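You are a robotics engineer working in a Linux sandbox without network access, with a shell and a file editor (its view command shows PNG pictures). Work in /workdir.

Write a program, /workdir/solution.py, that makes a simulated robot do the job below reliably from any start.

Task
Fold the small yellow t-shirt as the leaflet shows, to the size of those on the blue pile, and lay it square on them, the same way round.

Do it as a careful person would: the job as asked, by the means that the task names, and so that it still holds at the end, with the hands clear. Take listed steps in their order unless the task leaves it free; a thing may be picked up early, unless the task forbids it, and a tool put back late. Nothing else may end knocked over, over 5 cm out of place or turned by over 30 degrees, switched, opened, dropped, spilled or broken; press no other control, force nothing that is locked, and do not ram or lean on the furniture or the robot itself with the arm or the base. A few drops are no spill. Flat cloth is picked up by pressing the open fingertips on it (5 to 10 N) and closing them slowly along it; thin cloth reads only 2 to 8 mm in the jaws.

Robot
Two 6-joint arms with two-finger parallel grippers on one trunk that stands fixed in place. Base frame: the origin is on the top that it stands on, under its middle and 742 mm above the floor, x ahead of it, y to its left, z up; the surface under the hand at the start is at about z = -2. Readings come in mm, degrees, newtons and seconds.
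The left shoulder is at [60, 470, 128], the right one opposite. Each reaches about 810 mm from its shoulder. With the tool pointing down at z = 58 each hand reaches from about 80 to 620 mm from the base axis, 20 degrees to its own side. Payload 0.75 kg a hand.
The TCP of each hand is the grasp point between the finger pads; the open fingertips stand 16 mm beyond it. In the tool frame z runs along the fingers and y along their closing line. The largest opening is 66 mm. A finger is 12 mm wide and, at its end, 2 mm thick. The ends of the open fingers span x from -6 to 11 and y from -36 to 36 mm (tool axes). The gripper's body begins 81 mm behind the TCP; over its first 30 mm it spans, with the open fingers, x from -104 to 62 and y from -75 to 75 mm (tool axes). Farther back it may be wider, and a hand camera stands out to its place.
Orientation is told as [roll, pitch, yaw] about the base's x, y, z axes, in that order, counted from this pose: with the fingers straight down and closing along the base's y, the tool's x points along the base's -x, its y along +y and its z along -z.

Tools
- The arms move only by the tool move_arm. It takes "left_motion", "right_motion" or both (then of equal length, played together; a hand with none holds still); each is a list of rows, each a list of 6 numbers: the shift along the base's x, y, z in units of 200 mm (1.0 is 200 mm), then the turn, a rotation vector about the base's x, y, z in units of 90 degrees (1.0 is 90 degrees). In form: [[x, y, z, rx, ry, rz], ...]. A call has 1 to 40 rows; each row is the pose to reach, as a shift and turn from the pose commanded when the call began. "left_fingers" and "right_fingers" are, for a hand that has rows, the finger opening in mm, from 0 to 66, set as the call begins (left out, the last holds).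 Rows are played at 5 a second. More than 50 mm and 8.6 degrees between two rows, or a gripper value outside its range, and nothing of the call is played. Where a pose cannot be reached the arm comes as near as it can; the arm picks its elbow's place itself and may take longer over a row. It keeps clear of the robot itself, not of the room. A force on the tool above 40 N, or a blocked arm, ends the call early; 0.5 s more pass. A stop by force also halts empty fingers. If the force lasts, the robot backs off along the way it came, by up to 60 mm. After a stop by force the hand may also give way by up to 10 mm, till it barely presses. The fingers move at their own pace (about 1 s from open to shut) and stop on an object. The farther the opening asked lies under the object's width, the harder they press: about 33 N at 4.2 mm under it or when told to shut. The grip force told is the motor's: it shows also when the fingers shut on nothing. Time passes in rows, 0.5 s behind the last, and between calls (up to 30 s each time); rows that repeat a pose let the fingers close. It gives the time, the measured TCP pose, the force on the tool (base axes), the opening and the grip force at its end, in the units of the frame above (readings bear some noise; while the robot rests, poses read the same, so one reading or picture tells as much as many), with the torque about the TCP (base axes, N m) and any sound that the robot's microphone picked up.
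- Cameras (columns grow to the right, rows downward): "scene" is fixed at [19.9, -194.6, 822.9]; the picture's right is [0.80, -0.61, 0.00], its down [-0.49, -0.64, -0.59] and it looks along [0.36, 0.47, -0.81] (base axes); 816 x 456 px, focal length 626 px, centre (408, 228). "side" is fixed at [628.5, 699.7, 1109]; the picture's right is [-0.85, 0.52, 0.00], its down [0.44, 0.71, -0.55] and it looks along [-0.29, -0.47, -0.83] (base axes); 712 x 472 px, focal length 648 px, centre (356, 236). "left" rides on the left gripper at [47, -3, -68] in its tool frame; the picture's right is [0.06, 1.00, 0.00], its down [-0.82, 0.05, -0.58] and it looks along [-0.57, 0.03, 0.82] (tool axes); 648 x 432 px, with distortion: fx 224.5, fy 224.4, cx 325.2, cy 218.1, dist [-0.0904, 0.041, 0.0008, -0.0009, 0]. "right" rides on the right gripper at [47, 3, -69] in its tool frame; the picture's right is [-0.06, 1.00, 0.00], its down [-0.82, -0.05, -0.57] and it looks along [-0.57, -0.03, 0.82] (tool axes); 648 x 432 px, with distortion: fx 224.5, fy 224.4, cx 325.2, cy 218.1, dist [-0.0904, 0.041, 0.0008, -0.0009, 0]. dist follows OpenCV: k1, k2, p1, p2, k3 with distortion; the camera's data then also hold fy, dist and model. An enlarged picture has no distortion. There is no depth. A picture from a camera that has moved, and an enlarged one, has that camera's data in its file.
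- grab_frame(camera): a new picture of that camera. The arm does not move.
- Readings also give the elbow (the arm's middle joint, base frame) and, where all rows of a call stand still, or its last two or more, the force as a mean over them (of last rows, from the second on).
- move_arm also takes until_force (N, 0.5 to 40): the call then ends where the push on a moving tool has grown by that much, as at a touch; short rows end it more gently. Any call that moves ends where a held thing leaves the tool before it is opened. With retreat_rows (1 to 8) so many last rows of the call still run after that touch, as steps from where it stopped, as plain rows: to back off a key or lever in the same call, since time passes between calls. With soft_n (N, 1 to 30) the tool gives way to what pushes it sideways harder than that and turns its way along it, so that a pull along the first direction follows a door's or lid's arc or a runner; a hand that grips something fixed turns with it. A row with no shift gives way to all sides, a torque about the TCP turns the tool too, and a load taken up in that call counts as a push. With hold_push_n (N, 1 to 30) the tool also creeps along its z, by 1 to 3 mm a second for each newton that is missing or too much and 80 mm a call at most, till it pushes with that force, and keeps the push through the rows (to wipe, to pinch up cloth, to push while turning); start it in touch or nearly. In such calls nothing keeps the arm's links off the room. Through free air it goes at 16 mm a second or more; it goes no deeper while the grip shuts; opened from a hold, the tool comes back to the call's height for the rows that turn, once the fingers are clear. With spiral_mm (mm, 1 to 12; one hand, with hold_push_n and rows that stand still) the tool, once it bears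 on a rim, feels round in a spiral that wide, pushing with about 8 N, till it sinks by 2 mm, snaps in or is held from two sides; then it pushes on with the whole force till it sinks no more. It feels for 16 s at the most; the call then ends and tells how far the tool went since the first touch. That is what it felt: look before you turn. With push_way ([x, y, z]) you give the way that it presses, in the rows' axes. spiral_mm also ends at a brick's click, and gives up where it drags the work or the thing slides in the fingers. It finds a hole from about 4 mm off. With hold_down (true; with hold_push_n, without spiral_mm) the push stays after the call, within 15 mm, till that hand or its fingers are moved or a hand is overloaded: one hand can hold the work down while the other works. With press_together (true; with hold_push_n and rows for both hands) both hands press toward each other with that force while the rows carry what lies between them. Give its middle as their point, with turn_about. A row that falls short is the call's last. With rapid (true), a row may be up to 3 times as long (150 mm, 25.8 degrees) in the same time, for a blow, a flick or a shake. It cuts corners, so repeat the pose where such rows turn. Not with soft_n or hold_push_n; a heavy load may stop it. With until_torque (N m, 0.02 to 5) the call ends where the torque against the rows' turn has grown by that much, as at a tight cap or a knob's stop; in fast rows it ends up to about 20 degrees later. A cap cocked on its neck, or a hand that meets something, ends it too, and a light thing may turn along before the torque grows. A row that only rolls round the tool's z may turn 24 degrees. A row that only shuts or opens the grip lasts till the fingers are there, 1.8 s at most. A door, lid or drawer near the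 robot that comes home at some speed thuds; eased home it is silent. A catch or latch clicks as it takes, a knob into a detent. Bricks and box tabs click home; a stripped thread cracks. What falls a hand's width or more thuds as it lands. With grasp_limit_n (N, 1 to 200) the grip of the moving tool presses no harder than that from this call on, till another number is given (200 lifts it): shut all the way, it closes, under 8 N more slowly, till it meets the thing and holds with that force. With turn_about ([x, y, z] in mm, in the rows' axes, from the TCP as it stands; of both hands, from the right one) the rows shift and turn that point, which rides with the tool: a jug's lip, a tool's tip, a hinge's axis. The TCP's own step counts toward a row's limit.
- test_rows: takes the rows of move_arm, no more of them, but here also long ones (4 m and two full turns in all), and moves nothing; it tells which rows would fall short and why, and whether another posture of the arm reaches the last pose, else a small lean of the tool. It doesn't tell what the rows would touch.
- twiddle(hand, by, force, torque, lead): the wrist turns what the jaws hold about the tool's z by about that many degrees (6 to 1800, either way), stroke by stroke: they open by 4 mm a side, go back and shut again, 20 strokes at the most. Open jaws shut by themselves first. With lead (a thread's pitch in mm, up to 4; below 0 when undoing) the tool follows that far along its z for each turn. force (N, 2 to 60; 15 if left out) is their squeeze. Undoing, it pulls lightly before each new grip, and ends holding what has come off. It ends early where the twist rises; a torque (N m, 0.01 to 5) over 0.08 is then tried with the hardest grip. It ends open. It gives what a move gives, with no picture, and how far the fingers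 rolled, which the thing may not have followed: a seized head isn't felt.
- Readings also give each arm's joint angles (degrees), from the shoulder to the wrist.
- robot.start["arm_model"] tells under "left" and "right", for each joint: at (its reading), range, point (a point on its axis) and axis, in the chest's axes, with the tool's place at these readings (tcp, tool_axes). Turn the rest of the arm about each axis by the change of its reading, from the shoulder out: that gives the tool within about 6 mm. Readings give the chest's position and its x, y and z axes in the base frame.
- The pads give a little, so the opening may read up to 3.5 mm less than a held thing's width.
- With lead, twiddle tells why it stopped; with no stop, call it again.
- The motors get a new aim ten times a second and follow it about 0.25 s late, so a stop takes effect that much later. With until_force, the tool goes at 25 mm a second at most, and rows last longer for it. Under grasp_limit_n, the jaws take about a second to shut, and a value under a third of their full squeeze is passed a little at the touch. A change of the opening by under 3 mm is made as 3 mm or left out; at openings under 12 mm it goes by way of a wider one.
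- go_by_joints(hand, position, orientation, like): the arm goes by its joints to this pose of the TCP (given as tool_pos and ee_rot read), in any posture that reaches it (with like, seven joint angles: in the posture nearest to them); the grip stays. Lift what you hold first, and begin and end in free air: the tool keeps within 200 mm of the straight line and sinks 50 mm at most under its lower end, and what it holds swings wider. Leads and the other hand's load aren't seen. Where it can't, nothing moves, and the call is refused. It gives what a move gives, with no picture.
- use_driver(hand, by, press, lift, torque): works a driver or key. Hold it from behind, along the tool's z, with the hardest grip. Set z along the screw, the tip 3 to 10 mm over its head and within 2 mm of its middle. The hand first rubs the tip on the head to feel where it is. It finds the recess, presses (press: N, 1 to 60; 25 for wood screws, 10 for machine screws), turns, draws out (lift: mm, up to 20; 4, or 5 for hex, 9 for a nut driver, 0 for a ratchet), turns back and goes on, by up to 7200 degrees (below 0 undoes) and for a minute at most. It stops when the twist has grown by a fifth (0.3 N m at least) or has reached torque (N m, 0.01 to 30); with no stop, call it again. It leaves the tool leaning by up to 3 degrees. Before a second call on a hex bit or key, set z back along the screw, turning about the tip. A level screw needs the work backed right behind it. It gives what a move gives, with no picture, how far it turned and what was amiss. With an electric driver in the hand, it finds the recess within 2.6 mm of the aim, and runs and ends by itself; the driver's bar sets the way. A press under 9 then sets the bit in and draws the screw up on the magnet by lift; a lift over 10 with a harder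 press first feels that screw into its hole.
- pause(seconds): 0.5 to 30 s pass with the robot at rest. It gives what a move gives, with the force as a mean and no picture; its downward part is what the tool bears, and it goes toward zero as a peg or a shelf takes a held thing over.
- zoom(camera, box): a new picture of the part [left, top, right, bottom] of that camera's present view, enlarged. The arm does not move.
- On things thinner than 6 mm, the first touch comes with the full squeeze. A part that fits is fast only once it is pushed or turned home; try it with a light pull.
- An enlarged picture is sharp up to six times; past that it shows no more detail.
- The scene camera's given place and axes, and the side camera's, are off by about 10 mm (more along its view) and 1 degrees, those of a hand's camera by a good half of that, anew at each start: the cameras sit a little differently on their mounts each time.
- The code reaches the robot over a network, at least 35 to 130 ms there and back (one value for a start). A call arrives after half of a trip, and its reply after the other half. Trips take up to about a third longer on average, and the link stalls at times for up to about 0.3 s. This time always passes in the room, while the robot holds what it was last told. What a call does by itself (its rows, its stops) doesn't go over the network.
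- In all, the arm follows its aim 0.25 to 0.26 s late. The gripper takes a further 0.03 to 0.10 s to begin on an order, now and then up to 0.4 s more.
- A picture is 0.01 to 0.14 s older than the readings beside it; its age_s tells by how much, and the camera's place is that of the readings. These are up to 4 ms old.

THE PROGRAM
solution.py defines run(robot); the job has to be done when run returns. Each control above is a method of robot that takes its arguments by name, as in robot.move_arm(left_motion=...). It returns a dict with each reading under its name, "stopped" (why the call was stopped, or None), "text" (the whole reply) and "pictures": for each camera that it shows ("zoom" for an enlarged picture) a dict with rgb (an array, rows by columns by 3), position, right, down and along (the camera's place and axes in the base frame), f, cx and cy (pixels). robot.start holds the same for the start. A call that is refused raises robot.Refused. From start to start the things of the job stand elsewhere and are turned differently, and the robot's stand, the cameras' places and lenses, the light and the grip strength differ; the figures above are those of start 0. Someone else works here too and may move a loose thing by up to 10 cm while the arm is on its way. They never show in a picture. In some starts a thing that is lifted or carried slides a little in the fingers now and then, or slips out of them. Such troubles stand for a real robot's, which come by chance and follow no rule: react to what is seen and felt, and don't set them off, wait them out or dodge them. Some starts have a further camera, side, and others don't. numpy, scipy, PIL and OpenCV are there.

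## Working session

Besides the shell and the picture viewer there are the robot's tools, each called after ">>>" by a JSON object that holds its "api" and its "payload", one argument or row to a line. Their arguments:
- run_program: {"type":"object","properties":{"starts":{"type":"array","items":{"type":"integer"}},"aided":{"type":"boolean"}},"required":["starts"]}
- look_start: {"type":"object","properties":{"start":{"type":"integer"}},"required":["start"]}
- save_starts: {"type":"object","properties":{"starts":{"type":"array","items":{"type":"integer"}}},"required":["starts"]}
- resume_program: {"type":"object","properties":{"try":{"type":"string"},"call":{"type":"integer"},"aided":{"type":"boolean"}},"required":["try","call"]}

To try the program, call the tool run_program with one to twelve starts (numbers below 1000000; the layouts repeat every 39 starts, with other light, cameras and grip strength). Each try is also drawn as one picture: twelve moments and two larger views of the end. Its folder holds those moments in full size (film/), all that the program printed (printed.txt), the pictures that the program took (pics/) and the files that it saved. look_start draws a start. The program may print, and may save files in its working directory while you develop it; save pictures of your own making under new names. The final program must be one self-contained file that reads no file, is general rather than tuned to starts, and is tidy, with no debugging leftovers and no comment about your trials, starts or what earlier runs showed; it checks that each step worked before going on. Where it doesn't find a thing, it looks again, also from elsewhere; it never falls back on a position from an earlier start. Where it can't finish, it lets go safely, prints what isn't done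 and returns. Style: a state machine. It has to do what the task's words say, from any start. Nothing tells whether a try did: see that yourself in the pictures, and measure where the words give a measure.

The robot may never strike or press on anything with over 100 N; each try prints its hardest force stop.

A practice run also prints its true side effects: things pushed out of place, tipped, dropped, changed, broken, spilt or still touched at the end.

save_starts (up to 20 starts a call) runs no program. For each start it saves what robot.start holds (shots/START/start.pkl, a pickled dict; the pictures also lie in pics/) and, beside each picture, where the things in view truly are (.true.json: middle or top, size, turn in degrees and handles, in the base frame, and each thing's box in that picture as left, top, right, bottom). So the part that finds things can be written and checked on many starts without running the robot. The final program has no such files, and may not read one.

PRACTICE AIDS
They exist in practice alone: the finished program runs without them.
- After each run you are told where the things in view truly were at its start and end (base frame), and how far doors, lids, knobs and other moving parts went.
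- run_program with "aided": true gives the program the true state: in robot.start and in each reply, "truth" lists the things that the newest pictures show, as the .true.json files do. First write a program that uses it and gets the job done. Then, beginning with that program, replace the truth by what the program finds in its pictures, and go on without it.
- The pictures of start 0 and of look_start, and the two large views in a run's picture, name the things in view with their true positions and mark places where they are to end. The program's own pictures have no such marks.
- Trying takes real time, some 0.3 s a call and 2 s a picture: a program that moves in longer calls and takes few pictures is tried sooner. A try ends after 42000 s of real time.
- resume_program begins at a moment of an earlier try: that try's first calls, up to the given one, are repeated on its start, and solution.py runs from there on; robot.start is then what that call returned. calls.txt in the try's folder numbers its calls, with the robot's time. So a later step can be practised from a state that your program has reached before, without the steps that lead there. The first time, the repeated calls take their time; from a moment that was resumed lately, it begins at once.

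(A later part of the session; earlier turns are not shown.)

```bash
cd /workdir && cat src/10_head.py src/20_kin.py src/45_plan.py src/50_arms.py
```

```text
"""Folds the yellow t-shirt as the leaflet shows and lays it on the blue pile.

Lengths are in mm and in the base frame, angles in radians unless a name says otherwise.
A pose is a pair (point between the fingertips, tool axes as columns).
"""
import contextlib
import itertools
from collections import namedtuple

import cv2
import numpy as np
from scipy import ndimage
from scipy.optimize import least_squares
from scipy.spatial.transform import Rotation
from scipy.stats import theilslopes

HANDS = ("left", "right")
OTHER = {"left": "right", "right": "left"}
SIDE = {"left": 1.0, "right": -1.0}
UP = np.array([0.0, 0.0, 1.0])
DEG = np.pi / 180


# ---------------------------------------------------------------- small geometry

def norm(v):
    return np.linalg.norm(v, axis=-1)


def unit(v):
    v = np.asarray(v, float)
    return v / (norm(v)[..., None] + 1e-12)


def heading(angle):
    return np.array([np.cos(angle), np.sin(angle)])


def bearing(v):
    return np.arctan2(v[1], v[0])


def normal(v):
    return np.array([-v[1], v[0]])


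def wrap(angle):
    return (angle + np.pi) % (2 * np.pi) - np.pi


def at_height(xy, z):
    xy = np.asarray(xy, float)[..., :2]
    return np.concatenate([xy, np.broadcast_to(z, xy.shape[:-1])[..., None]], -1)


def turn(vector):
    return Rotation.from_rotvec(vector).as_matrix()


def turn_between(first, second):
    return Rotation.from_matrix(second @ np.swapaxes(first, -1, -2)).as_rotvec()


# ---------------------------------------------------------------- the arms' geometry

SHOULDER = {hand: np.array([60.0, 470.0 * SIDE[hand], 128.0]) for hand in HANDS}
UPPER_ARM, FOREARM, WRIST_TO_TIP, TCP_TO_TIP = 305.9, 300.0, 216.0, 16.0
JOINT_LOW = np.array([-170, -88, 25, -165, 8, -168]) * DEG
JOINT_HIGH = np.array([170, 79, 162, 165, 123, 168]) * DEG
FINGERS_DOWN = np.diag([-1.0, 1.0, -1.0])
OPEN = 66.0


def spin(axis, angle):
    """Turns (one or many) about the x, y or z axis, given as 0, 1 or 2."""
    one, two = (axis + 1) % 3, (axis + 2) % 3
    matrix = np.zeros(np.shape(angle) + (3, 3))
    matrix[..., axis, axis] = 1
    matrix[..., one, one] = matrix[..., two, two] = np.cos(angle)
    matrix[..., two, one], matrix[..., one, two] = np.sin(angle), -np.sin(angle)
    return matrix


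def tool_axes(yaw, lean=0.0, toward=0.0):
    """Fingers down at this yaw, then leaned so that they point toward that bearing."""
    return spin(2, toward) @ spin(1, -lean) @ spin(2, yaw - toward) @ FINGERS_DOWN


def links(hand, q):
    """Elbow, wrist and tool axes for the joints q: swivel, shoulder, elbow, roll, pitch, roll."""
    q = np.moveaxis(q, -1, 0)
    upper = spin(2, q[0]) @ spin(1, q[1])
    fore = upper @ spin(1, q[2])
    elbow = SHOULDER[hand] + UPPER_ARM * upper[..., 2]
    return elbow, elbow + FOREARM * fore[..., 2], fore @ spin(2, q[3]) @ spin(1, q[4]) @ spin(2, q[5])


def forward(hand, q):
    _, wrist, axes = links(hand, q)
    return wrist + WRIST_TO_TIP * axes[..., 2], axes


def inverse(hand, point, axes):
    """Joint angles (elbow up) for one pose or many; out of reach the elbow comes out just past its limit."""
    w = point - WRIST_TO_TIP * axes[..., 2] - SHOULDER[hand]
    swivel = np.arctan2(w[..., 1], w[..., 0])
    bend = (norm(w) ** 2 - UPPER_ARM ** 2 - FOREARM ** 2) / (2 * UPPER_ARM * FOREARM)
    elbow = np.arccos(np.clip(bend, -1, np.cos(JOINT_LOW[2] - 0.06)))
    shoulder = (np.arctan2(norm(w[..., :2]), w[..., 2])
                - np.arctan2(FOREARM * np.sin(elbow), UPPER_ARM + FOREARM * np.cos(elbow)))
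    m = spin(1, -shoulder - elbow) @ spin(2, -swivel) @ axes
    return np.stack([swivel, shoulder, elbow, np.arctan2(m[..., 1, 2], m[..., 0, 2]),
                     np.arccos(np.clip(m[..., 2, 2], -1, 1)),
                     np.arctan2(m[..., 2, 1], -m[..., 2, 0])], -1)


def azimuth(hand, point):
    return bearing(np.asarray(point)[:2] - SHOULDER[hand][:2])


def read_pose(reply, hand):
    axes = Rotation.from_euler("xyz", reply[hand + "_ee_rot"], degrees=True).as_matrix() @ FINGERS_DOWN
    return np.array(reply[hand + "_tool_pos"]) + TCP_TO_TIP * axes[:, 2], axes



# Balls that cover the gripper: x, y, z from the fingertips' middle, share of the opening in y, radius.
GRIPPER = np.array([[2, 3, -10, 0.5, 9], [2, -3, -10, -0.5, 9], [0, 7, -42, 0.5, 16],
                    [0, -7, -42, -0.5, 16], [0, 10, -80, 0.5, 24], [0, -10, -80, -0.5, 24],
                    [0, 52, -110, 0, 30], [0, -52, -110, 0, 30], [47, 0, -92, 0, 22],
                    [-82, 10, -125, 0, 33], [-82, -10, -125, 0, 33], [-40, 0, -150, 0, 26],
                    [0, 0, -150, 0, 42], [0, 0, -216, 0, 42]])
ALONG_LINK = np.array([0.0, 0.2, 0.4, 0.6, 0.8])[:, None]
RADII = np.r_[GRIPPER[:, 4], [40] * 9]


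def body(hand, q, opening):
    """Middles of the balls that cover the gripper, the forearm and the upper arm."""
    elbow, wrist, axes = links(hand, q)
    elbow, wrist = elbow[..., None, :], wrist[..., None, :]
    local = GRIPPER[:, :3] + np.outer(GRIPPER[:, 3], [0, opening, 0]) + WRIST_TO_TIP * UP
    return np.concatenate([wrist + local @ np.swapaxes(axes, -1, -2), elbow + ALONG_LINK * (wrist - elbow),
                           elbow + ALONG_LINK[1:] * (SHOULDER[hand] - elbow)], -2)


def gap_between(balls, others):
    """The least distance between two arms' balls (one set or many)."""
    squares = ((balls ** 2).sum(-1)[..., None] + (others ** 2).sum(-1)[..., None, :]
               - 2 * balls @ np.swapaxes(others, -1, -2))
    return (np.sqrt(np.maximum(squares, 0)) - RADII[:, None] - RADII).min((-2, -1))


# ---------------------------------------------------------------- planning the hands' ways

class Trouble(Exception):
    """A step did not go as planned."""


class NoWay(Trouble):
    """The arms cannot do this without leaving their reach or touching something."""


Box = namedtuple("Box", "middle axes half")
ROBOT_PARTS = [Box(np.array([0, 0, 40.0]), spin(2, angle), (48, 22, 50))
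               for angle in np.arange(4) * np.pi / 4]
ROBOT_PARTS += [Box(np.array([-307, 0, 403.0]), spin(1, -0.29), (232, 36, 400))]
ROBOT_PARTS += [Box(np.array([0, 472 * side, 0]), np.eye(3), (160, 110, 18)) for side in (1, -1)]
ROBOT_PARTS += [Box(np.array([0, 472 * side, 0]), np.eye(3), (135, 88, 160)) for side in (1, -1)]
OFF_SHOULDER = np.array([135] * 2 + [110] * 4 + [97] * 8 + [0] * 5)

# A stop on a hand's way: the fingertips' place, the yaw wanted there (up to half turns), how much
# that yaw matters, whether both fingertips have to touch, the lean wanted (a level vector), and the
# slope of what they touch (a level vector, uphill).
Stop = namedtuple("Stop", "point yaw strict level lean slope", defaults=(1.0, False, (0.0, 0.0), (0.0, 0.0)))

# The tool's attitudes to choose from: its turn from the yaw wanted, its cant about the jaws' closing
# line, and its pitch about the ridge of cloth between them.
TURNS, CANTS, PITCHES = DEG * np.array(list(itertools.product(
    range(0, 360, 15), (-95, -80, -66, -54, -44, -36, -28, -20, -10, 0, 10, 20, 28, 36, 44, 54, 66, 80, 95),
    (-75, -51, -34, -17, 0, 17, 34, 51, 75)))).T
ATTITUDES = spin(2, TURNS) @ spin(0, PITCHES) @ spin(1, -CANTS) @ FINGERS_DOWN


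def box_distance(box, points):
    outside = abs((points - box.middle) @ box.axes) - box.half
    return norm(np.maximum(outside, 0)) + np.minimum(outside.max(-1), 0)


def joint_room(q):
    """How far the joints are from their limits, and the elbow from sticking out over the robot's side."""
    elbow_in = 0.2 + np.sin(q[..., 1]) * abs(np.sin(q[..., 0]))
    return np.minimum(np.minimum(q - JOINT_LOW, JOINT_HIGH - q).min(-1), elbow_in)


def crowding(gap):
    return np.maximum(0, 1 - gap / 22) ** 2 + 50 * (gap < 2)


def leaning_in(stop, other):
    """Hands that work close together point toward each other, to keep their bodies apart."""
    toward = (other.point - stop.point)[:2]
    return stop._replace(lean=stop.lean + 0.35 * unit(toward) * (norm(toward) < 190))


class Planner:
    """Chooses the tools' axes along the fingertips' ways, clear of the room and of each other."""

    def __init__(self):
        self.table, self.things = 0.0, {}

    def clearance(self, hand, balls):
        balls, radii = balls[..., :-4, :], RADII[:-4]
        soft = balls[..., 2] - self.table + 8
        hard = norm(balls - SHOULDER[hand]) - OFF_SHOULDER
        low, high = balls.reshape(-1, 3).min(0), balls.reshape(-1, 3).max(0)
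        for name, box in [*enumerate(ROBOT_PARTS), *self.things.items()]:
            if box_distance(box, (low + high) / 2) > norm(high - low) / 2 + 70:
                continue
            if name == "pile":
                soft = np.minimum(soft, box_distance(box, balls))
            else:
                hard = np.minimum(hard, box_distance(box, balls))
        soft[..., :2] += 25
        return (np.minimum(soft, hard) - radii).min(-1)

    def choices(self, hand, stop, opening, most=220):
        """The joints, balls, costs and twists of the best postures at a stop."""
        axes = turn(at_height(-normal(stop.slope), 0.0)) @ spin(2, stop.yaw) @ ATTITUDES
        q = inverse(hand, stop.point, axes)
        room = joint_room(q)
        if stop.level:
            above = inverse(hand, stop.point + 50 * UP, axes)
            usable = (PITCHES == 0) & (abs(CANTS) < 45 * DEG) & (abs(above - q).max(-1) < 0.8)
            room = np.where(usable, np.minimum(room, joint_room(above)), -1)
        ridge = heading(stop.yaw + TURNS)
        cost = (stop.strict * (wrap(2 * TURNS) / 2) ** 2 + 0.6 * (CANTS - stop.lean @ ridge) ** 2
                + 0.6 * max(1, stop.strict) * (PITCHES - stop.lean @ normal(ridge)) ** 2
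                + np.maximum(0, 1 - room / 0.12) ** 2 + 0.03 * q[:, 3] ** 2)
        best = np.flatnonzero(room > 0)
        best = best[np.argsort(cost[best])[:4 * most]]
        if len(best) == 0:
            raise NoWay("out of the %s hand's reach" % hand)
        balls = body(hand, q[best], opening)
        cost = cost[best] + crowding(self.clearance(hand, balls))
        kept = np.argsort(cost)[:most]
        twist = 0.6 * stop.strict * CANTS + 12 * (np.cos(TURNS + 0.01) < 0)
        return q[best[kept]], balls[kept], cost[kept], twist[best[kept]]

    @staticmethod
    def cheapest(choices, others, start):
        """The cost, joints and balls of the smoothest cheap chain through the choices."""
        total, before, trail = np.zeros(1), None if start is None else start[None], []
        for k, (q, balls, cost, twist) in enumerate(choices):
            if others is not None:
                cost = cost + crowding(gap_between(balls, others[k]))
            change = total[None] + (0 if before is None else ((q[:, None] - before) ** 2).sum(-1) ** 1.5)
            if k:
                change = change + abs(twist[:, None] - choices[k - 1][3])
            trail.append(np.broadcast_to(change.argmin(1), len(q)))
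            total, before = cost + change.min(1), q
        picks = [total.argmin()]
        for back in trail[:0:-1]:
            picks.insert(0, back[picks[0]])
        return total.min(), *(np.array([c[part][k] for c, k in zip(choices, picks)]) for part in (0, 1))

    def plan(self, ways, starts, standing, opening=40.0):
        """Joint paths through the stops of one or both hands, and their cost for each stop.

        starts holds the joints of hands that go on from where they are; standing those of a hand at rest.
        """
        if len(ways) == 2:
            ways = {hand: [leaning_in(*pair) for pair in zip(way, ways[OTHER[hand]])] for hand, way in ways.items()}
        choices = {hand: [self.choices(hand, stop, opening) for stop in way] for hand, way in ways.items()}
        best = (np.inf, None)
        for first in ways:
            second, count = OTHER[first], len(ways[first])
            others = [body(second, standing[second], OPEN)] * count if second in standing else None
            paths, costs = {}, {}
            for hand in [first, second, first] if second in ways else [first]:
                costs[hand], paths[hand], others = self.cheapest(choices[hand], others, starts.get(hand))
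            best = min(best, (sum(costs.values()), paths), key=lambda found: found[0])
        if best[0] > 50 + count or count > 1 and self.gaps(
                {**{hand: np.array([q] * count) for hand, q in standing.items()}, **best[1]}, opening, 0).min() < -9:
            raise NoWay("no room for the hands")
        return best[1], best[0] / count

    def gaps(self, paths, opening, sag):
        """The least gaps along the paths: between the arms, and between each arm and the room."""
        balls = {hand: body(hand, np.linspace(path[:-1], path[1:], 10), opening) for hand, path in paths.items()}
        return np.array([gap_between(*balls.values()).min()]
                        + [self.clearance(hand, balls[hand] - sag * UP).min() for hand in HANDS])

    def free_way(self, start, end):
        """Joint paths for both hands from start to end on which they touch nothing."""
        def gaps(paths):
            return self.gaps(paths, OPEN, 25)

        def raised(q):
            return np.r_[q[0], max(q[1] - 0.35, -1.0), q[2:]]

        def drawn_in(q):
            return np.r_[q[0], -0.6, 1.7, q[3:]]

        def swung_ahead(q):
            return raised(np.r_[0.6 * q[0], q[1:]])

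        def detours(a, b):
            if a is b:
                return [[a] * 4]
            return [np.linspace(a, b, 4), [a, raised(a), raised(b), b], [a, a, a, b], [a, b, b, b],
                    [a, drawn_in(a), drawn_in(b), b], [a, swung_ahead(a), swung_ahead(b), b]]

        wanted = np.minimum(14, np.minimum(*(gaps({hand: np.array([q[hand]] * 2) for hand in HANDS})
                                             for q in (start, end))) - 3)
        options = sorted(itertools.product(*(enumerate(detours(start[hand], end[hand])) for hand in HANDS)),
                         key=lambda pair: pair[0][0] + pair[1][0])
        chance = np.random.default_rng(0)
        for scatter, pair in itertools.product(np.linspace(0, 0.4, 12), options):
            paths = {hand: np.array(path) for hand, (_, path) in zip(HANDS, pair)}
            for hand, path in paths.items():
                if scatter and start[hand] is not end[hand]:
                    via = path[1:3] + chance.normal(0, scatter, (2, 6))
                    path[1:3] = np.where(joint_room(via)[:, None] > 0, via, path[1:3])
            if (gaps(paths) >= wanted).all():
                return paths
        raise NoWay("no free way")

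# ---------------------------------------------------------------- moving the arms

def in_rows(paths, step, swing):
    """Poses along the hands' joint paths of equal length, no farther apart than step and swing."""
    rows = {hand: [] for hand in paths}
    for k in range(1, max(map(len, paths.values()))):
        for count in itertools.count(2):
            parts = {hand: forward(hand, np.linspace(path[k - 1], path[k], count))
                     for hand, path in paths.items()}
            if all(norm(np.diff(points, axis=0)).max() <= step
                   and norm(turn_between(axes[:-1], axes[1:])).max() <= swing
                   for points, axes in parts.values()):
                break
        for hand, (points, axes) in parts.items():
            rows[hand] += zip(points[1:], axes[1:])
    return rows


class Arms:
    """Moves the hands to true poses, allowing for the offsets of the joints' readings."""

    def __init__(self, robot):
        self.robot, self.reply = robot, robot.start
        self.errors = {hand: np.zeros(len(ERROR_SPREAD)) for hand in HANDS}
        self.command = {hand: read_pose(self.reply, hand) for hand in HANDS}
        self.doubt = dict.fromkeys(HANDS, 0.2)

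    def joints(self, hand):
        return inverse(hand, *self.command[hand]) + self.errors[hand][:6]

    def aim(self, hand):
        return forward(hand, self.joints(hand))

    def pose(self, hand):
        return forward(hand, inverse(hand, *read_pose(self.reply, hand)) + self.errors[hand][:6])

    def force(self, hand):
        return np.array(self.reply[hand + "_ft_force"])

    def opening(self, hand):
        return self.reply[hand + "_gripper_width"]

    def play(self, paths, fingers=None, step=45.0, **options):
        """Plays a joint path for each hand named; returns None, or why it ended early."""
        rapid = step > 48
        paths = {hand: np.array([self.joints(hand), *path]) - self.errors[hand][:6]
                 for hand, path in paths.items()}
        rows = in_rows(paths, step, (20 if rapid else 8.3) * DEG)
        if rapid:
            options["rapid"] = True
        for hand in rows:
            width = fingers.get(hand) if isinstance(fingers, dict) else fingers
            if width is not None:
                options[hand + "_fingers"] = float(width)
        for begin in range(0, max(map(len, rows.values())), 40):
            for hand, path in rows.items():
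                point, axes = self.command[hand]
                options[hand + "_motion"] = [
                    np.r_[(p - point - TCP_TO_TIP * (a - axes)[:, 2]) / 200,
                          turn_between(axes, a) / (90 * DEG)].tolist()
                    for p, a in path[begin:begin + 40]]
            self.reply = self.robot.move_arm(**options)
            fault, short = self.reply["stopped"], "out of reach" in self.reply["text"]
            for hand, path in rows.items():
                wanted, reached = path[:begin + 40][-1], read_pose(self.reply, hand)
                astray = norm(reached[0] - wanted[0]) > (30 if short else 50)
                self.command[hand] = wanted
                if short or astray or self.reply["stopped"]:
                    self.command[hand], self.doubt[hand] = reached, 2.0
                if astray:
                    fault = fault or "the %s hand did not get there" % hand
            if fault:
                return fault
        return None

    def pressed(self, hand, depth):
        """After the hand has crept to a force: its command lies about this far beyond where it stands."""
        point, axes = self.command[hand]
        beyond = (point - read_pose(self.reply, hand)[0]) @ axes[:, 2]
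        self.command[hand] = point + (depth - beyond) * axes[:, 2], axes
        self.doubt[hand] += 0.8

    def hangs_free(self, hand):
        """In free air the hand stands about where its command is, which tells how far that has crept."""
        point, axes = self.command[hand]
        self.doubt[hand] = share = self.doubt[hand] / (1 + self.doubt[hand])
        self.command[hand] = point + share * (read_pose(self.reply, hand)[0] - point), axes

    def view(self, hand):
        view = View(hand, self.robot.grab_frame(camera=hand)["pictures"][hand], self.reply)
        view.correct(self.errors[hand])
        return view
```

```bash
cd /workdir && cat src/60_cloth.py src/65_room.py src/70_hands.py
```

```text
# ---------------------------------------------------------------- the shirt's shape

# The flat shirt in its own frame: u runs from the hem to the collar, v across from the middle.
HALF_HEM, SHIRT_LENGTH = 155.0, 425.0
HALF_BODY = np.array([(0, HALF_HEM), (375, HALF_HEM), (SHIRT_LENGTH, 50)])
HALF_STRIP = np.array([(0, 90), (408, 90), (SHIRT_LENGTH, 50)])
SLEEVE = np.array([(245, HALF_HEM), (243, 205), (318, 252), (375, HALF_HEM)])


class Frame:
    """A place and a direction on the table."""

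    def __init__(self, origin, angle):
        self.origin, self.angle = np.array(origin, float), angle
        self.along, self.across = heading(angle), normal(heading(angle))

    def place(self, local):
        return self.origin + np.asarray(local, float) @ [self.along, self.across]

    def local(self, xy):
        return (np.asarray(xy)[..., :2] - self.origin) @ np.transpose([self.along, self.across])


def along_polyline(corners, step):
    corners = np.asarray(corners, float)
    return np.concatenate([np.linspace(a, b, 1 + int(norm(a - b) / step), endpoint=False)
                           for a, b in zip(corners, corners[1:])])


class Outline:
    """What a thing covers of the table."""

    def __init__(self, grid, mask):
        self.grid, self.mask = grid, mask
        self.points = grid.xy[mask]
        self.area = len(self.points) * grid.cell ** 2
        inside, outside = (cv2.distanceTransform(np.uint8(part), cv2.DIST_L2, 5) for part in (mask, ~mask))
        self.field = cv2.GaussianBlur(inside - outside - (mask - 0.5), (0, 0), 1) * grid.cell
        contour = max(cv2.findContours(np.uint8(mask), cv2.RETR_EXTERNAL, cv2.CHAIN_APPROX_NONE)[0], key=len)
        self.rim = grid.place(contour[:, 0])
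        self.bends = grid.place(cv2.approxPolyDP(contour, 7 / grid.cell, True)[:, 0])

    def core(self):
        return np.average(self.points, 0, self.field[self.mask] ** 4)

    def depth(self, xy):
        """How far inside the outline these places lie."""
        return self.grid.sample(self.field, xy)

    def inward(self, tip, reach=40):
        """The way into the cloth from a place on its rim, and the share of the cloth around that place."""
        near = self.points[norm(self.points - tip) < reach]
        return unit(near.mean(0) - tip), len(near) * self.grid.cell ** 2 / (np.pi * reach ** 2)

    def farthest(self, way, around, reach):
        near = self.rim[norm(self.rim - around) < max(reach, norm(self.rim - around).min() + 5)]
        return near[np.argmax(near @ way)]

    def inside(self, near, inset):
        """The place this far inside the rim, where the rim is nearest."""
        edge = self.rim[norm(self.rim - near).argmin()]
        return edge + inset * self.inward(edge, 20)[0]

    def tips(self):
        """The outline's corners, each with the share of cloth around it."""
        shares = [self.inward(bend)[1] for bend in self.bends]
        return [(bend, share) for bend, share in zip(self.bends, shares) if share < 0.43]

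    def fit(self, frame, rim, stiffness=10.0):
        """Moves the frame so that these points of its own, a little sheared or widened, lie on the rim.

        Gives the frame and the points' depths.
        """
        def misfit(x):
            bent = rim + np.outer(rim[:, 1], x[3:]) / HALF_HEM
            return np.r_[self.depth(Frame(frame.origin + x[:2], frame.angle + x[2] / 200).place(bent)),
                         np.tile(x[3:], 20) * stiffness / 10]
        x = least_squares(misfit, np.zeros(5), loss="cauchy", f_scale=3, max_nfev=30).x
        return Frame(frame.origin + x[:2], frame.angle + x[2] / 200), misfit(x)[:len(rim)]


def find_hem(cloth):
    """The frame of the straight end that looks most like the hem, and how well it does (0 to 1)."""
    sides = [along_polyline([(5, side * HALF_HEM), (125, side * HALF_HEM)], 10) for side in (1, -1)]
    end = along_polyline([(0, 5 - HALF_HEM), (0, HALF_HEM)], 10)
    best = (None, 0.0)
    for (a, _), (b, _) in itertools.permutations(cloth.tips(), 2):
        frame = Frame((a + b) / 2, bearing(normal(b - a)))
        if not 250 < norm(a - b) < 345 or cloth.depth(frame.place((80, 0))) < 30:
            continue
        frame, depths = cloth.fit(frame, np.concatenate([*sides, end]), 1.0)
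        parts = np.split(np.exp(-(depths / 10) ** 2), [len(sides[0]), 2 * len(sides[0])])
        u, v = frame.local(cloth.rim).T
        beyond = np.maximum(-u, abs(v) - HALF_HEM)[u < 125].max(initial=0)
        likeness = np.prod([part.mean() for part in parts]) ** (1 / 3) * np.exp(-(beyond / 55) ** 4)
        best = max(best, (frame, likeness), key=lambda found: found[1])
    return best


# A folded thing: the frame at the middle of its square end, its size, and how far its outline is off square.
Block = namedtuple("Block", "frame length width bulge dent")


def middle_of(block):
    return block.frame.place((block.length / 2, 0))


def corners_of(block):
    return block.frame.place([(u, side * block.width / 2) for u in (0, block.length) for side in (1, -1)])


def fit_block(outline, angle):
    """Measures a folded shirt whose collar points about that way."""
    frame = Frame(outline.points.mean(0), angle)
    for _ in range(4):
        u, v = frame.local(outline.rim).T
        band = (u > u.min() + 25) & (u < u.max() - 45) & (abs(v) > 40)
        sides = [band & (v * sign > 0) for sign in (1, -1)]
        if min(side.sum() for side in sides) < 10:
            raise Trouble("it has no straight sides")
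        slope = np.mean([theilslopes(v[side][::3], u[side][::3])[0] for side in sides])
        frame = Frame(frame.origin, frame.angle + slope)
    left, right = (np.median(v[side]) for side in sides)
    foot = (u < 0) & (v < left - 20) & (v > right + 20)
    if not foot.any():
        raise Trouble("it has no straight end")
    end = np.median(u[foot])
    beyond = np.maximum.reduce([v - left, right - v, end - u])
    return Block(Frame(frame.place((end, (left + right) / 2)), frame.angle), u.max() - end, left - right,
                 beyond.max(), -beyond[band | foot].min())


# ---------------------------------------------------------------- the other things on the table

MAP = Grid((-180, -520), (600, 560), 1.5)
CARD_LEAN, CARD_HALF_WIDTH, CARD_HEIGHT = 28 * DEG, 210.0, 265.0


def middle_of_drawings(views, frame, table):
    """Where along the leaflet's foot its row of yellow drawings has its middle."""
    across, up = np.meshgrid(np.arange(-550, 550, 2.0), np.arange(160, 260, 2.0))
    face = at_height(frame.place(np.stack([up * np.sin(CARD_LEAN), across], -1)), table + up * np.cos(CARD_LEAN))
    yellow, seen = 0, 0
    for view in views:
        image, clear = view.colours_at(face)
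        yellow, seen = yellow + (is_yellow(image) & clear), seen + clear
    drawn = across[0, (yellow > 0.5 * seen + 0.6).sum(0) > 2]
    return (drawn[0] + drawn[-1]) / 2 if len(drawn) and abs(np.ptp(drawn) - 378) < 35 else np.inf


def find_leaflet(views, points, table):
    """The frame at the middle of the leaflet's foot, pointing to its back, from points on its print."""
    height = points[:, 2] - table
    points = points[(height > 12) & (height < CARD_HEIGHT) & (points[:, 0] > 250) & (norm(points) < 900)]
    setback, high = (points[:, 2] - table) * np.tan(CARD_LEAN), points[:, 2] > table + 60
    if high.sum() < 30:
        return None
    votes = []
    for angle in np.arange(-50, 50) * DEG:
        feet = np.sort((points[:, :2] @ heading(angle) - setback)[high])
        counts = np.searchsorted(feet, feet + 12) - np.arange(len(feet))
        votes.append((counts.max(), angle, feet[counts.argmax()] + 6))
    _, angle, foot = max(votes)
    frame = Frame(foot * heading(angle), angle)
    u, v = frame.local(points).T
    middle = middle_of_drawings(views, frame, table) - 10
    on_card = (abs(u - setback) < 10) & (abs(v - middle) < CARD_HALF_WIDTH)
    if on_card.sum() < 50 or np.ptp(points[on_card, 2]) < 80:
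        return None
    slope, shift = np.polyfit(v[on_card], (u - setback)[on_card], 1)
    return Frame(frame.place((shift + slope * middle, middle)), angle - slope)


def leaflet_box(frame, table):
    axes = spin(2, frame.angle) @ spin(1, CARD_LEAN)
    return Box(at_height(frame.origin, table) + axes @ [60, 0, 150], axes, (60, CARD_HALF_WIDTH + 10, 155))


def find_pile(views, z, before=None):
    """The pile's top as a block, from views that have the whole of it between them."""
    blue, seen = 0, 0
    for view in views:
        image, clear = view.colours(MAP, z)
        blue, seen = blue + (is_blue(image) & clear), seen + clear
    mask = ndimage.binary_fill_holes(largest_part(grown(grown(grown(blue > 0.7 * seen, 2), -5), 3)))
    if not 25000 < mask.sum() * MAP.cell ** 2 < 70000:
        return None
    outline = Outline(MAP, mask)
    corners = cv2.boxPoints(cv2.minAreaRect(np.float32(outline.rim)))
    frame = Frame(corners.mean(0), bearing(max(np.diff(corners, axis=0), key=norm)))
    if before:
        return fit_block(outline, frame.angle + np.pi * (frame.along @ before.frame.along < 0))
    u, v = frame.local(outline.points).T
    shade = np.log(mosaic(views, MAP, z)[..., 2] + 0.02)
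    lines = abs(cv2.GaussianBlur(shade, (0, 0), 1.5) - cv2.GaussianBlur(shade, (0, 0), 4))[mask]

    def collar_signs(depth):
        """The collar's end has sloping shoulders, and the collar's seams show near it."""
        return np.log(lines[(depth > 18) & (depth < 60) & (abs(v) < 50)].mean()) - 2 * np.log((depth < 16).sum())

    turned = collar_signs(u - u.min()) > collar_signs(u.max() - u)
    return fit_block(outline, frame.angle + np.pi * turned)


def height_of(block, points):
    """The height of a folded thing's top, from the points in space that lie on it."""
    u, v = block.frame.local(points).T
    on_top = (u > 15) & (u < block.length - 25) & (abs(v) < block.width / 2 - 15) & (abs(points[:, 2] - 50) < 50)
    return np.median(points[on_top, 2]) if on_top.sum() >= 5 else None


def pile_under(view, pile, z):
    """Where the pile has got to under the shirt, from what still shows of its rim."""
    image, clear = view.colours(MAP, z)
    shirt = convex(largest_part(grown(is_yellow(image) & clear, -1)))
    rim = Outline(MAP, largest_part(grown(grown(shirt | is_blue(image) & clear, 3), -3))).rim[::3]
    shows = Outline(MAP, shirt).depth(rim) < -5

    def moved(x):
        return Frame(Frame(middle_of(pile) + x[:2], pile.frame.angle + x[2] / 100).place((-pile.length / 2, 0)),
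                     pile.frame.angle + x[2] / 100)

    def misfit(x):
        u, v = moved(x).local(rim).T
        depth = np.minimum.reduce([u, pile.width / 2 - abs(v), pile.length - 0.35 * abs(abs(v) - 48) - u])
        return np.r_[np.where(shows, depth, np.maximum(depth, 0)), np.tile(x / 8, 200)]

    return pile._replace(frame=moved(least_squares(misfit, np.zeros(3), loss="soft_l1", f_scale=3).x))


def convex(mask):
    if not mask.any():
        raise Trouble("the shirt is not found")
    return MAP.fill(cv2.convexHull(np.float32(MAP.xy[mask]))[:, 0])


def pile_box(pile, top):
    return Box(at_height(middle_of(pile), top - 50), spin(2, pile.frame.angle), (pile.length / 2 + 3, pile.width / 2 + 5, 50))


def find_far_edge(views, table):
    """The frame, pointing outward, on the straight line ahead across which the colour changes most."""
    grid = Grid((200, -420), (680, 420), 3.0)
    image = mosaic(views, grid, table)
    bare = ~grown(is_yellow(image) | is_blue(image) | (image.sum(-1) < 0.1), 4)
    xy, colours, steps = grid.xy[bare], np.log(image[bare] + 0.02), []
    colours += 3 * (colours - colours.mean(1, keepdims=True))
    for angle in np.arange(-25, 26) * DEG:
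        strips = np.clip((xy @ heading(angle) - 340) / 3, 0, 90).astype(int)
        means = np.array([np.bincount(strips, channel, 91) for channel in colours.T]) / (np.bincount(strips, None, 91) + 1)
        step = norm((means[:, 5:-1] - means[:, 1:-5]).T)
        steps.append((step.max(), angle, 350 + 3 * step.argmax()))
    _, angle, distance = max(steps)
    return Frame(distance * heading(angle), angle)


# ---------------------------------------------------------------- what the hands can do

# The way of a hand that lets a fold go: share of the opening along the jaws, way onward, and rise.
UNCURLING = [(0.25, 0, 2), (0.5, 0, 4), (0.5, 3, 6), (0.5, 20, 22), (0.5, 25, 55)]


def shifted(hand, q, shift):
    """The joints that move the fingertips by this much; at a joint's limit the tool turns a little."""
    point, axes = forward(hand, q)
    exact = inverse(hand, point + shift, axes)
    if ((exact > JOINT_LOW) & (exact < JOINT_HIGH)).all() and abs(exact - q).max() < 1:
        return exact

    def misfit(x):
        reached, turned = forward(hand, x)
        return np.r_[reached - point - shift, 30 * turn_between(axes, turned), 10 * (x - q)]

    return least_squares(misfit, np.clip(q, JOINT_LOW, JOINT_HIGH), bounds=(JOINT_LOW, JOINT_HIGH), max_nfev=15).x


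def parked(hand):
    return inverse(hand, np.array([280, SIDE[hand] * 420, 260.0]), tool_axes(-SIDE[hand] * 0.3))


def looking(hand, target, distance, yaw):
    """Joints with which the hand's camera has the target in the middle of its clear view."""
    for lean in sorted(np.arange(-30, 60, 3) * DEG, key=abs):
        axes = tool_axes(yaw, lean, azimuth(hand, target))
        q = inverse(hand, target - axes @ ([47, 0, -84] + distance * np.array([-0.14, 0, 0.99])), axes)
        if joint_room(q) > 0.08:
            return q
    raise NoWay("the camera cannot be brought there")


def give(hand, point):
    """How far the soft arm has to aim beyond a surface to press on it with about 8 N."""
    return norm(point[:2] - SHOULDER[hand][:2]) / 48


def between(first, last, count):
    return np.linspace(first, last, count + 1)[1:]


class Hands:
    """Travels, looks, pinches cloth, carries it and lets it go."""

    def __init__(self, robot):
        self.arms, self.planner = Arms(robot), Planner()
        self.holding, self.level, self.fingers, self.white = set(), {}, {}, {}

    def joints(self):
        return {hand: self.arms.joints(hand) for hand in HANDS}

    def tips(self, hand):
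        return self.arms.pose(hand)[0]

    def ridge(self, hand):
        """The bearing of the ridge of cloth between the jaws."""
        return bearing(self.arms.aim(hand)[1][:, 1]) - np.pi / 2

    def go(self, paths, fingers=None, **options):
        """Plays joint paths; returns whether they ended at the force asked for."""
        fault = self.arms.play(paths, fingers, **options)
        if fault and ("until_force" not in options or "left the tool" in fault or "reach" in fault):
            raise Trouble(fault)
        for hand in self.holding:
            if self.arms.opening(hand) < 0.5:
                raise Trouble("the %s hand holds nothing" % hand)
        return bool(fault)

    def nudge(self, shifts, fingers=None, **options):
        return self.go({hand: [shifted(hand, self.arms.joints(hand), shift)]
                        for hand, shift in shifts.items()}, fingers, **options)

    def travel(self, ways, fingers=None):
        """Takes empty hands through free air to the first joints of their ways, and on along these."""
        start = self.joints()
        paths = self.planner.free_way(start, {**start, **{hand: way[0] for hand, way in ways.items()}})
        self.go({hand: [*paths[hand][1:], *way[1:]] for hand, way in ways.items()}, fingers, step=90)
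        for hand in ways:
            self.arms.hangs_free(hand)

    def plan_on(self, ways):
        now = self.joints()
        return self.planner.plan(ways, now, {hand: now[hand] for hand in HANDS if hand not in ways})[0]

    def plan_anew(self, ways, opening):
        return self.planner.plan(ways, {}, {hand: parked(hand) for hand in HANDS if hand not in ways}, opening)

    def view(self, hand):
        view = self.arms.view(hand)
        view.clear, view.white = ~grown(self.fingers[hand], 4), self.white[hand]
        return view

    def hover(self, postures, opening):
        """Brings hands above these postures, parks an idle one, and gives what each lags by."""
        ways = {hand: [parked(hand)] * 2 for hand in HANDS if hand not in self.holding}
        ways.update({hand: [shifted(hand, q, height * UP) for height in (80, 35)] for hand, q in postures.items()})
        self.travel(ways, dict.fromkeys(postures, opening))
        return {hand: (forward(hand, q)[0] - self.tips(hand)) * [1, 1, 0] for hand, q in postures.items()}

    def press(self, postures, opening):
        """Sets the open fingertips down at these postures till they press with 5 N or a little more."""
        lag = self.hover(postures, opening)
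        depth = {hand: give(hand, self.tips(hand)) for hand in postures}
        self.go({hand: [shifted(hand, q, lag[hand] + z * UP) for z in (18, 9, 4, 5 - depth[hand])]
                 for hand, q in postures.items()})
        for _ in range(16):
            light = [hand for hand in postures if self.arms.force(hand)[2] < 5]
            if not light:
                return
            self.nudge({hand: -0.4 * depth[hand] * UP for hand in light})
        raise Trouble("the fingers feel nothing under them")

    def pinch(self, paths, opening, inward):
        """Pinches up cloth at the beginning of the paths, or farther inward; gives the rest of the paths."""
        empty = list(paths)
        for deeper in (0, 11, 24):
            self.press({hand: shifted(hand, paths[hand][0], at_height(deeper * inward[hand], 0.0))
                        for hand in empty}, opening)
            if self.arms.play({hand: [self.arms.joints(hand)] for hand in empty}, 0, hold_push_n=5):
                self.nudge(dict.fromkeys(empty, 0), 0)
            else:
                for hand in empty:
                    self.arms.pressed(hand, give(hand, self.tips(hand)))
            self.holding |= {hand for hand in empty if self.arms.opening(hand) >= 0.7}
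            empty = [hand for hand in empty if hand not in self.holding]
            if not empty:
                return {hand: path[1:] for hand, path in paths.items()}
            self.nudge(dict.fromkeys(empty, 45 * UP))
        self.nudge(dict.fromkeys(paths, 15 * UP))
        self.let_go(paths)
        raise Trouble("the pinch caught nothing")

    def drag(self, paths, opening):
        """Presses the fingertips on the cloth and keeps them pressed along the paths."""
        self.press({hand: path[0] for hand, path in paths.items()}, opening)
        beyond = {hand: self.arms.aim(hand)[0] - forward(hand, path[0])[0] for hand, path in paths.items()}
        self.go({hand: [shifted(hand, q, beyond[hand]) for q in path[1:]] for hand, path in paths.items()},
                step=14, hold_push_n=2)
        for hand in paths:
            self.arms.pressed(hand, 0.6 * give(hand, self.tips(hand)))
        self.nudge(dict.fromkeys(paths, 70 * UP))

    def settle(self, goals, rounds=2):
        """Makes up for what the soft arms have fallen short of these places by."""
        for _ in range(rounds):
            misses = {hand: (goal - self.tips(hand)) * [1, 1, 0.6] for hand, goal in goals.items()}
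            misses = {hand: miss for hand, miss in misses.items() if norm(miss) > 8 / rounds}
            if misses:
                self.nudge(misses)

    def let_go(self, hands, opening=30.0):
        self.holding -= set(hands)
        self.nudge(dict.fromkeys(hands, 0), opening)
        self.go({hand: [shifted(hand, self.arms.joints(hand), rise * UP - 6 * self.arms.aim(hand)[1][:, 2])
                        for rise in (15, 60)] for hand in hands})

    def jaws_toward(self, hand, way):
        jaws = self.arms.aim(hand)[1][:, 1]
        return np.sign(jaws[:2] @ way) * jaws

    def keep_one_finger(self, hands, opening, way):
        """Changes the opening and moves that way by half as much, so that one finger stays where it presses."""
        change = max(abs(opening - self.arms.opening(hand)) for hand in hands)
        self.go({hand: [shifted(hand, self.arms.joints(hand), share * change / 2 * self.jaws_toward(hand, way))
                        for share in between(0.25, 1, round(change / 20))] for hand in hands}, opening)

    def let_uncurl(self, hands, opening, away):
        """Opens with one finger going up and the other away, so that the doubled edge can spring straight."""
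        self.holding -= set(hands)
        self.nudge(dict.fromkeys(hands, 0), 16)
        paths = {}
        for hand in hands:
            now, jaws = self.arms.joints(hand), self.jaws_toward(hand, away)
            wanted = min(10, self.planner.clearance(hand, body(hand, now, opening)) - 1)
            for room in (1, 0.5, 0.25, 0):
                paths[hand] = [shifted(hand, now, at_height(room * (part * jaws[:2] + on * away), part * abs(jaws[2]) + rise))
                               for part, on, rise in np.multiply(UNCURLING, [opening, 1, 1])]
                if self.planner.clearance(hand, body(hand, np.array(paths[hand]), opening)).min() > wanted:
                    break
        if self.arms.play(paths, opening):
            self.nudge(dict.fromkeys(hands, 50 * UP))

    def middle(self):
        return (self.tips("left") + self.tips("right"))[:2] / 2

    def gap(self):
        return norm((self.tips("left") - self.tips("right"))[:2])

    def draw_apart(self, postures):
        """Goes toward these postures till the cloth between the hands is taut."""
        for _ in range(3):
            if not self.go({hand: [q] for hand, q in postures.items()}, step=12, until_force=5.5):
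                return
            apart = unit(self.tips("left") - self.tips("right"))
            self.nudge({hand: SIDE[hand] * 6 * apart for hand in HANDS})
            if (self.arms.force("right") - self.arms.force("left")) @ apart > 9:
                return
```

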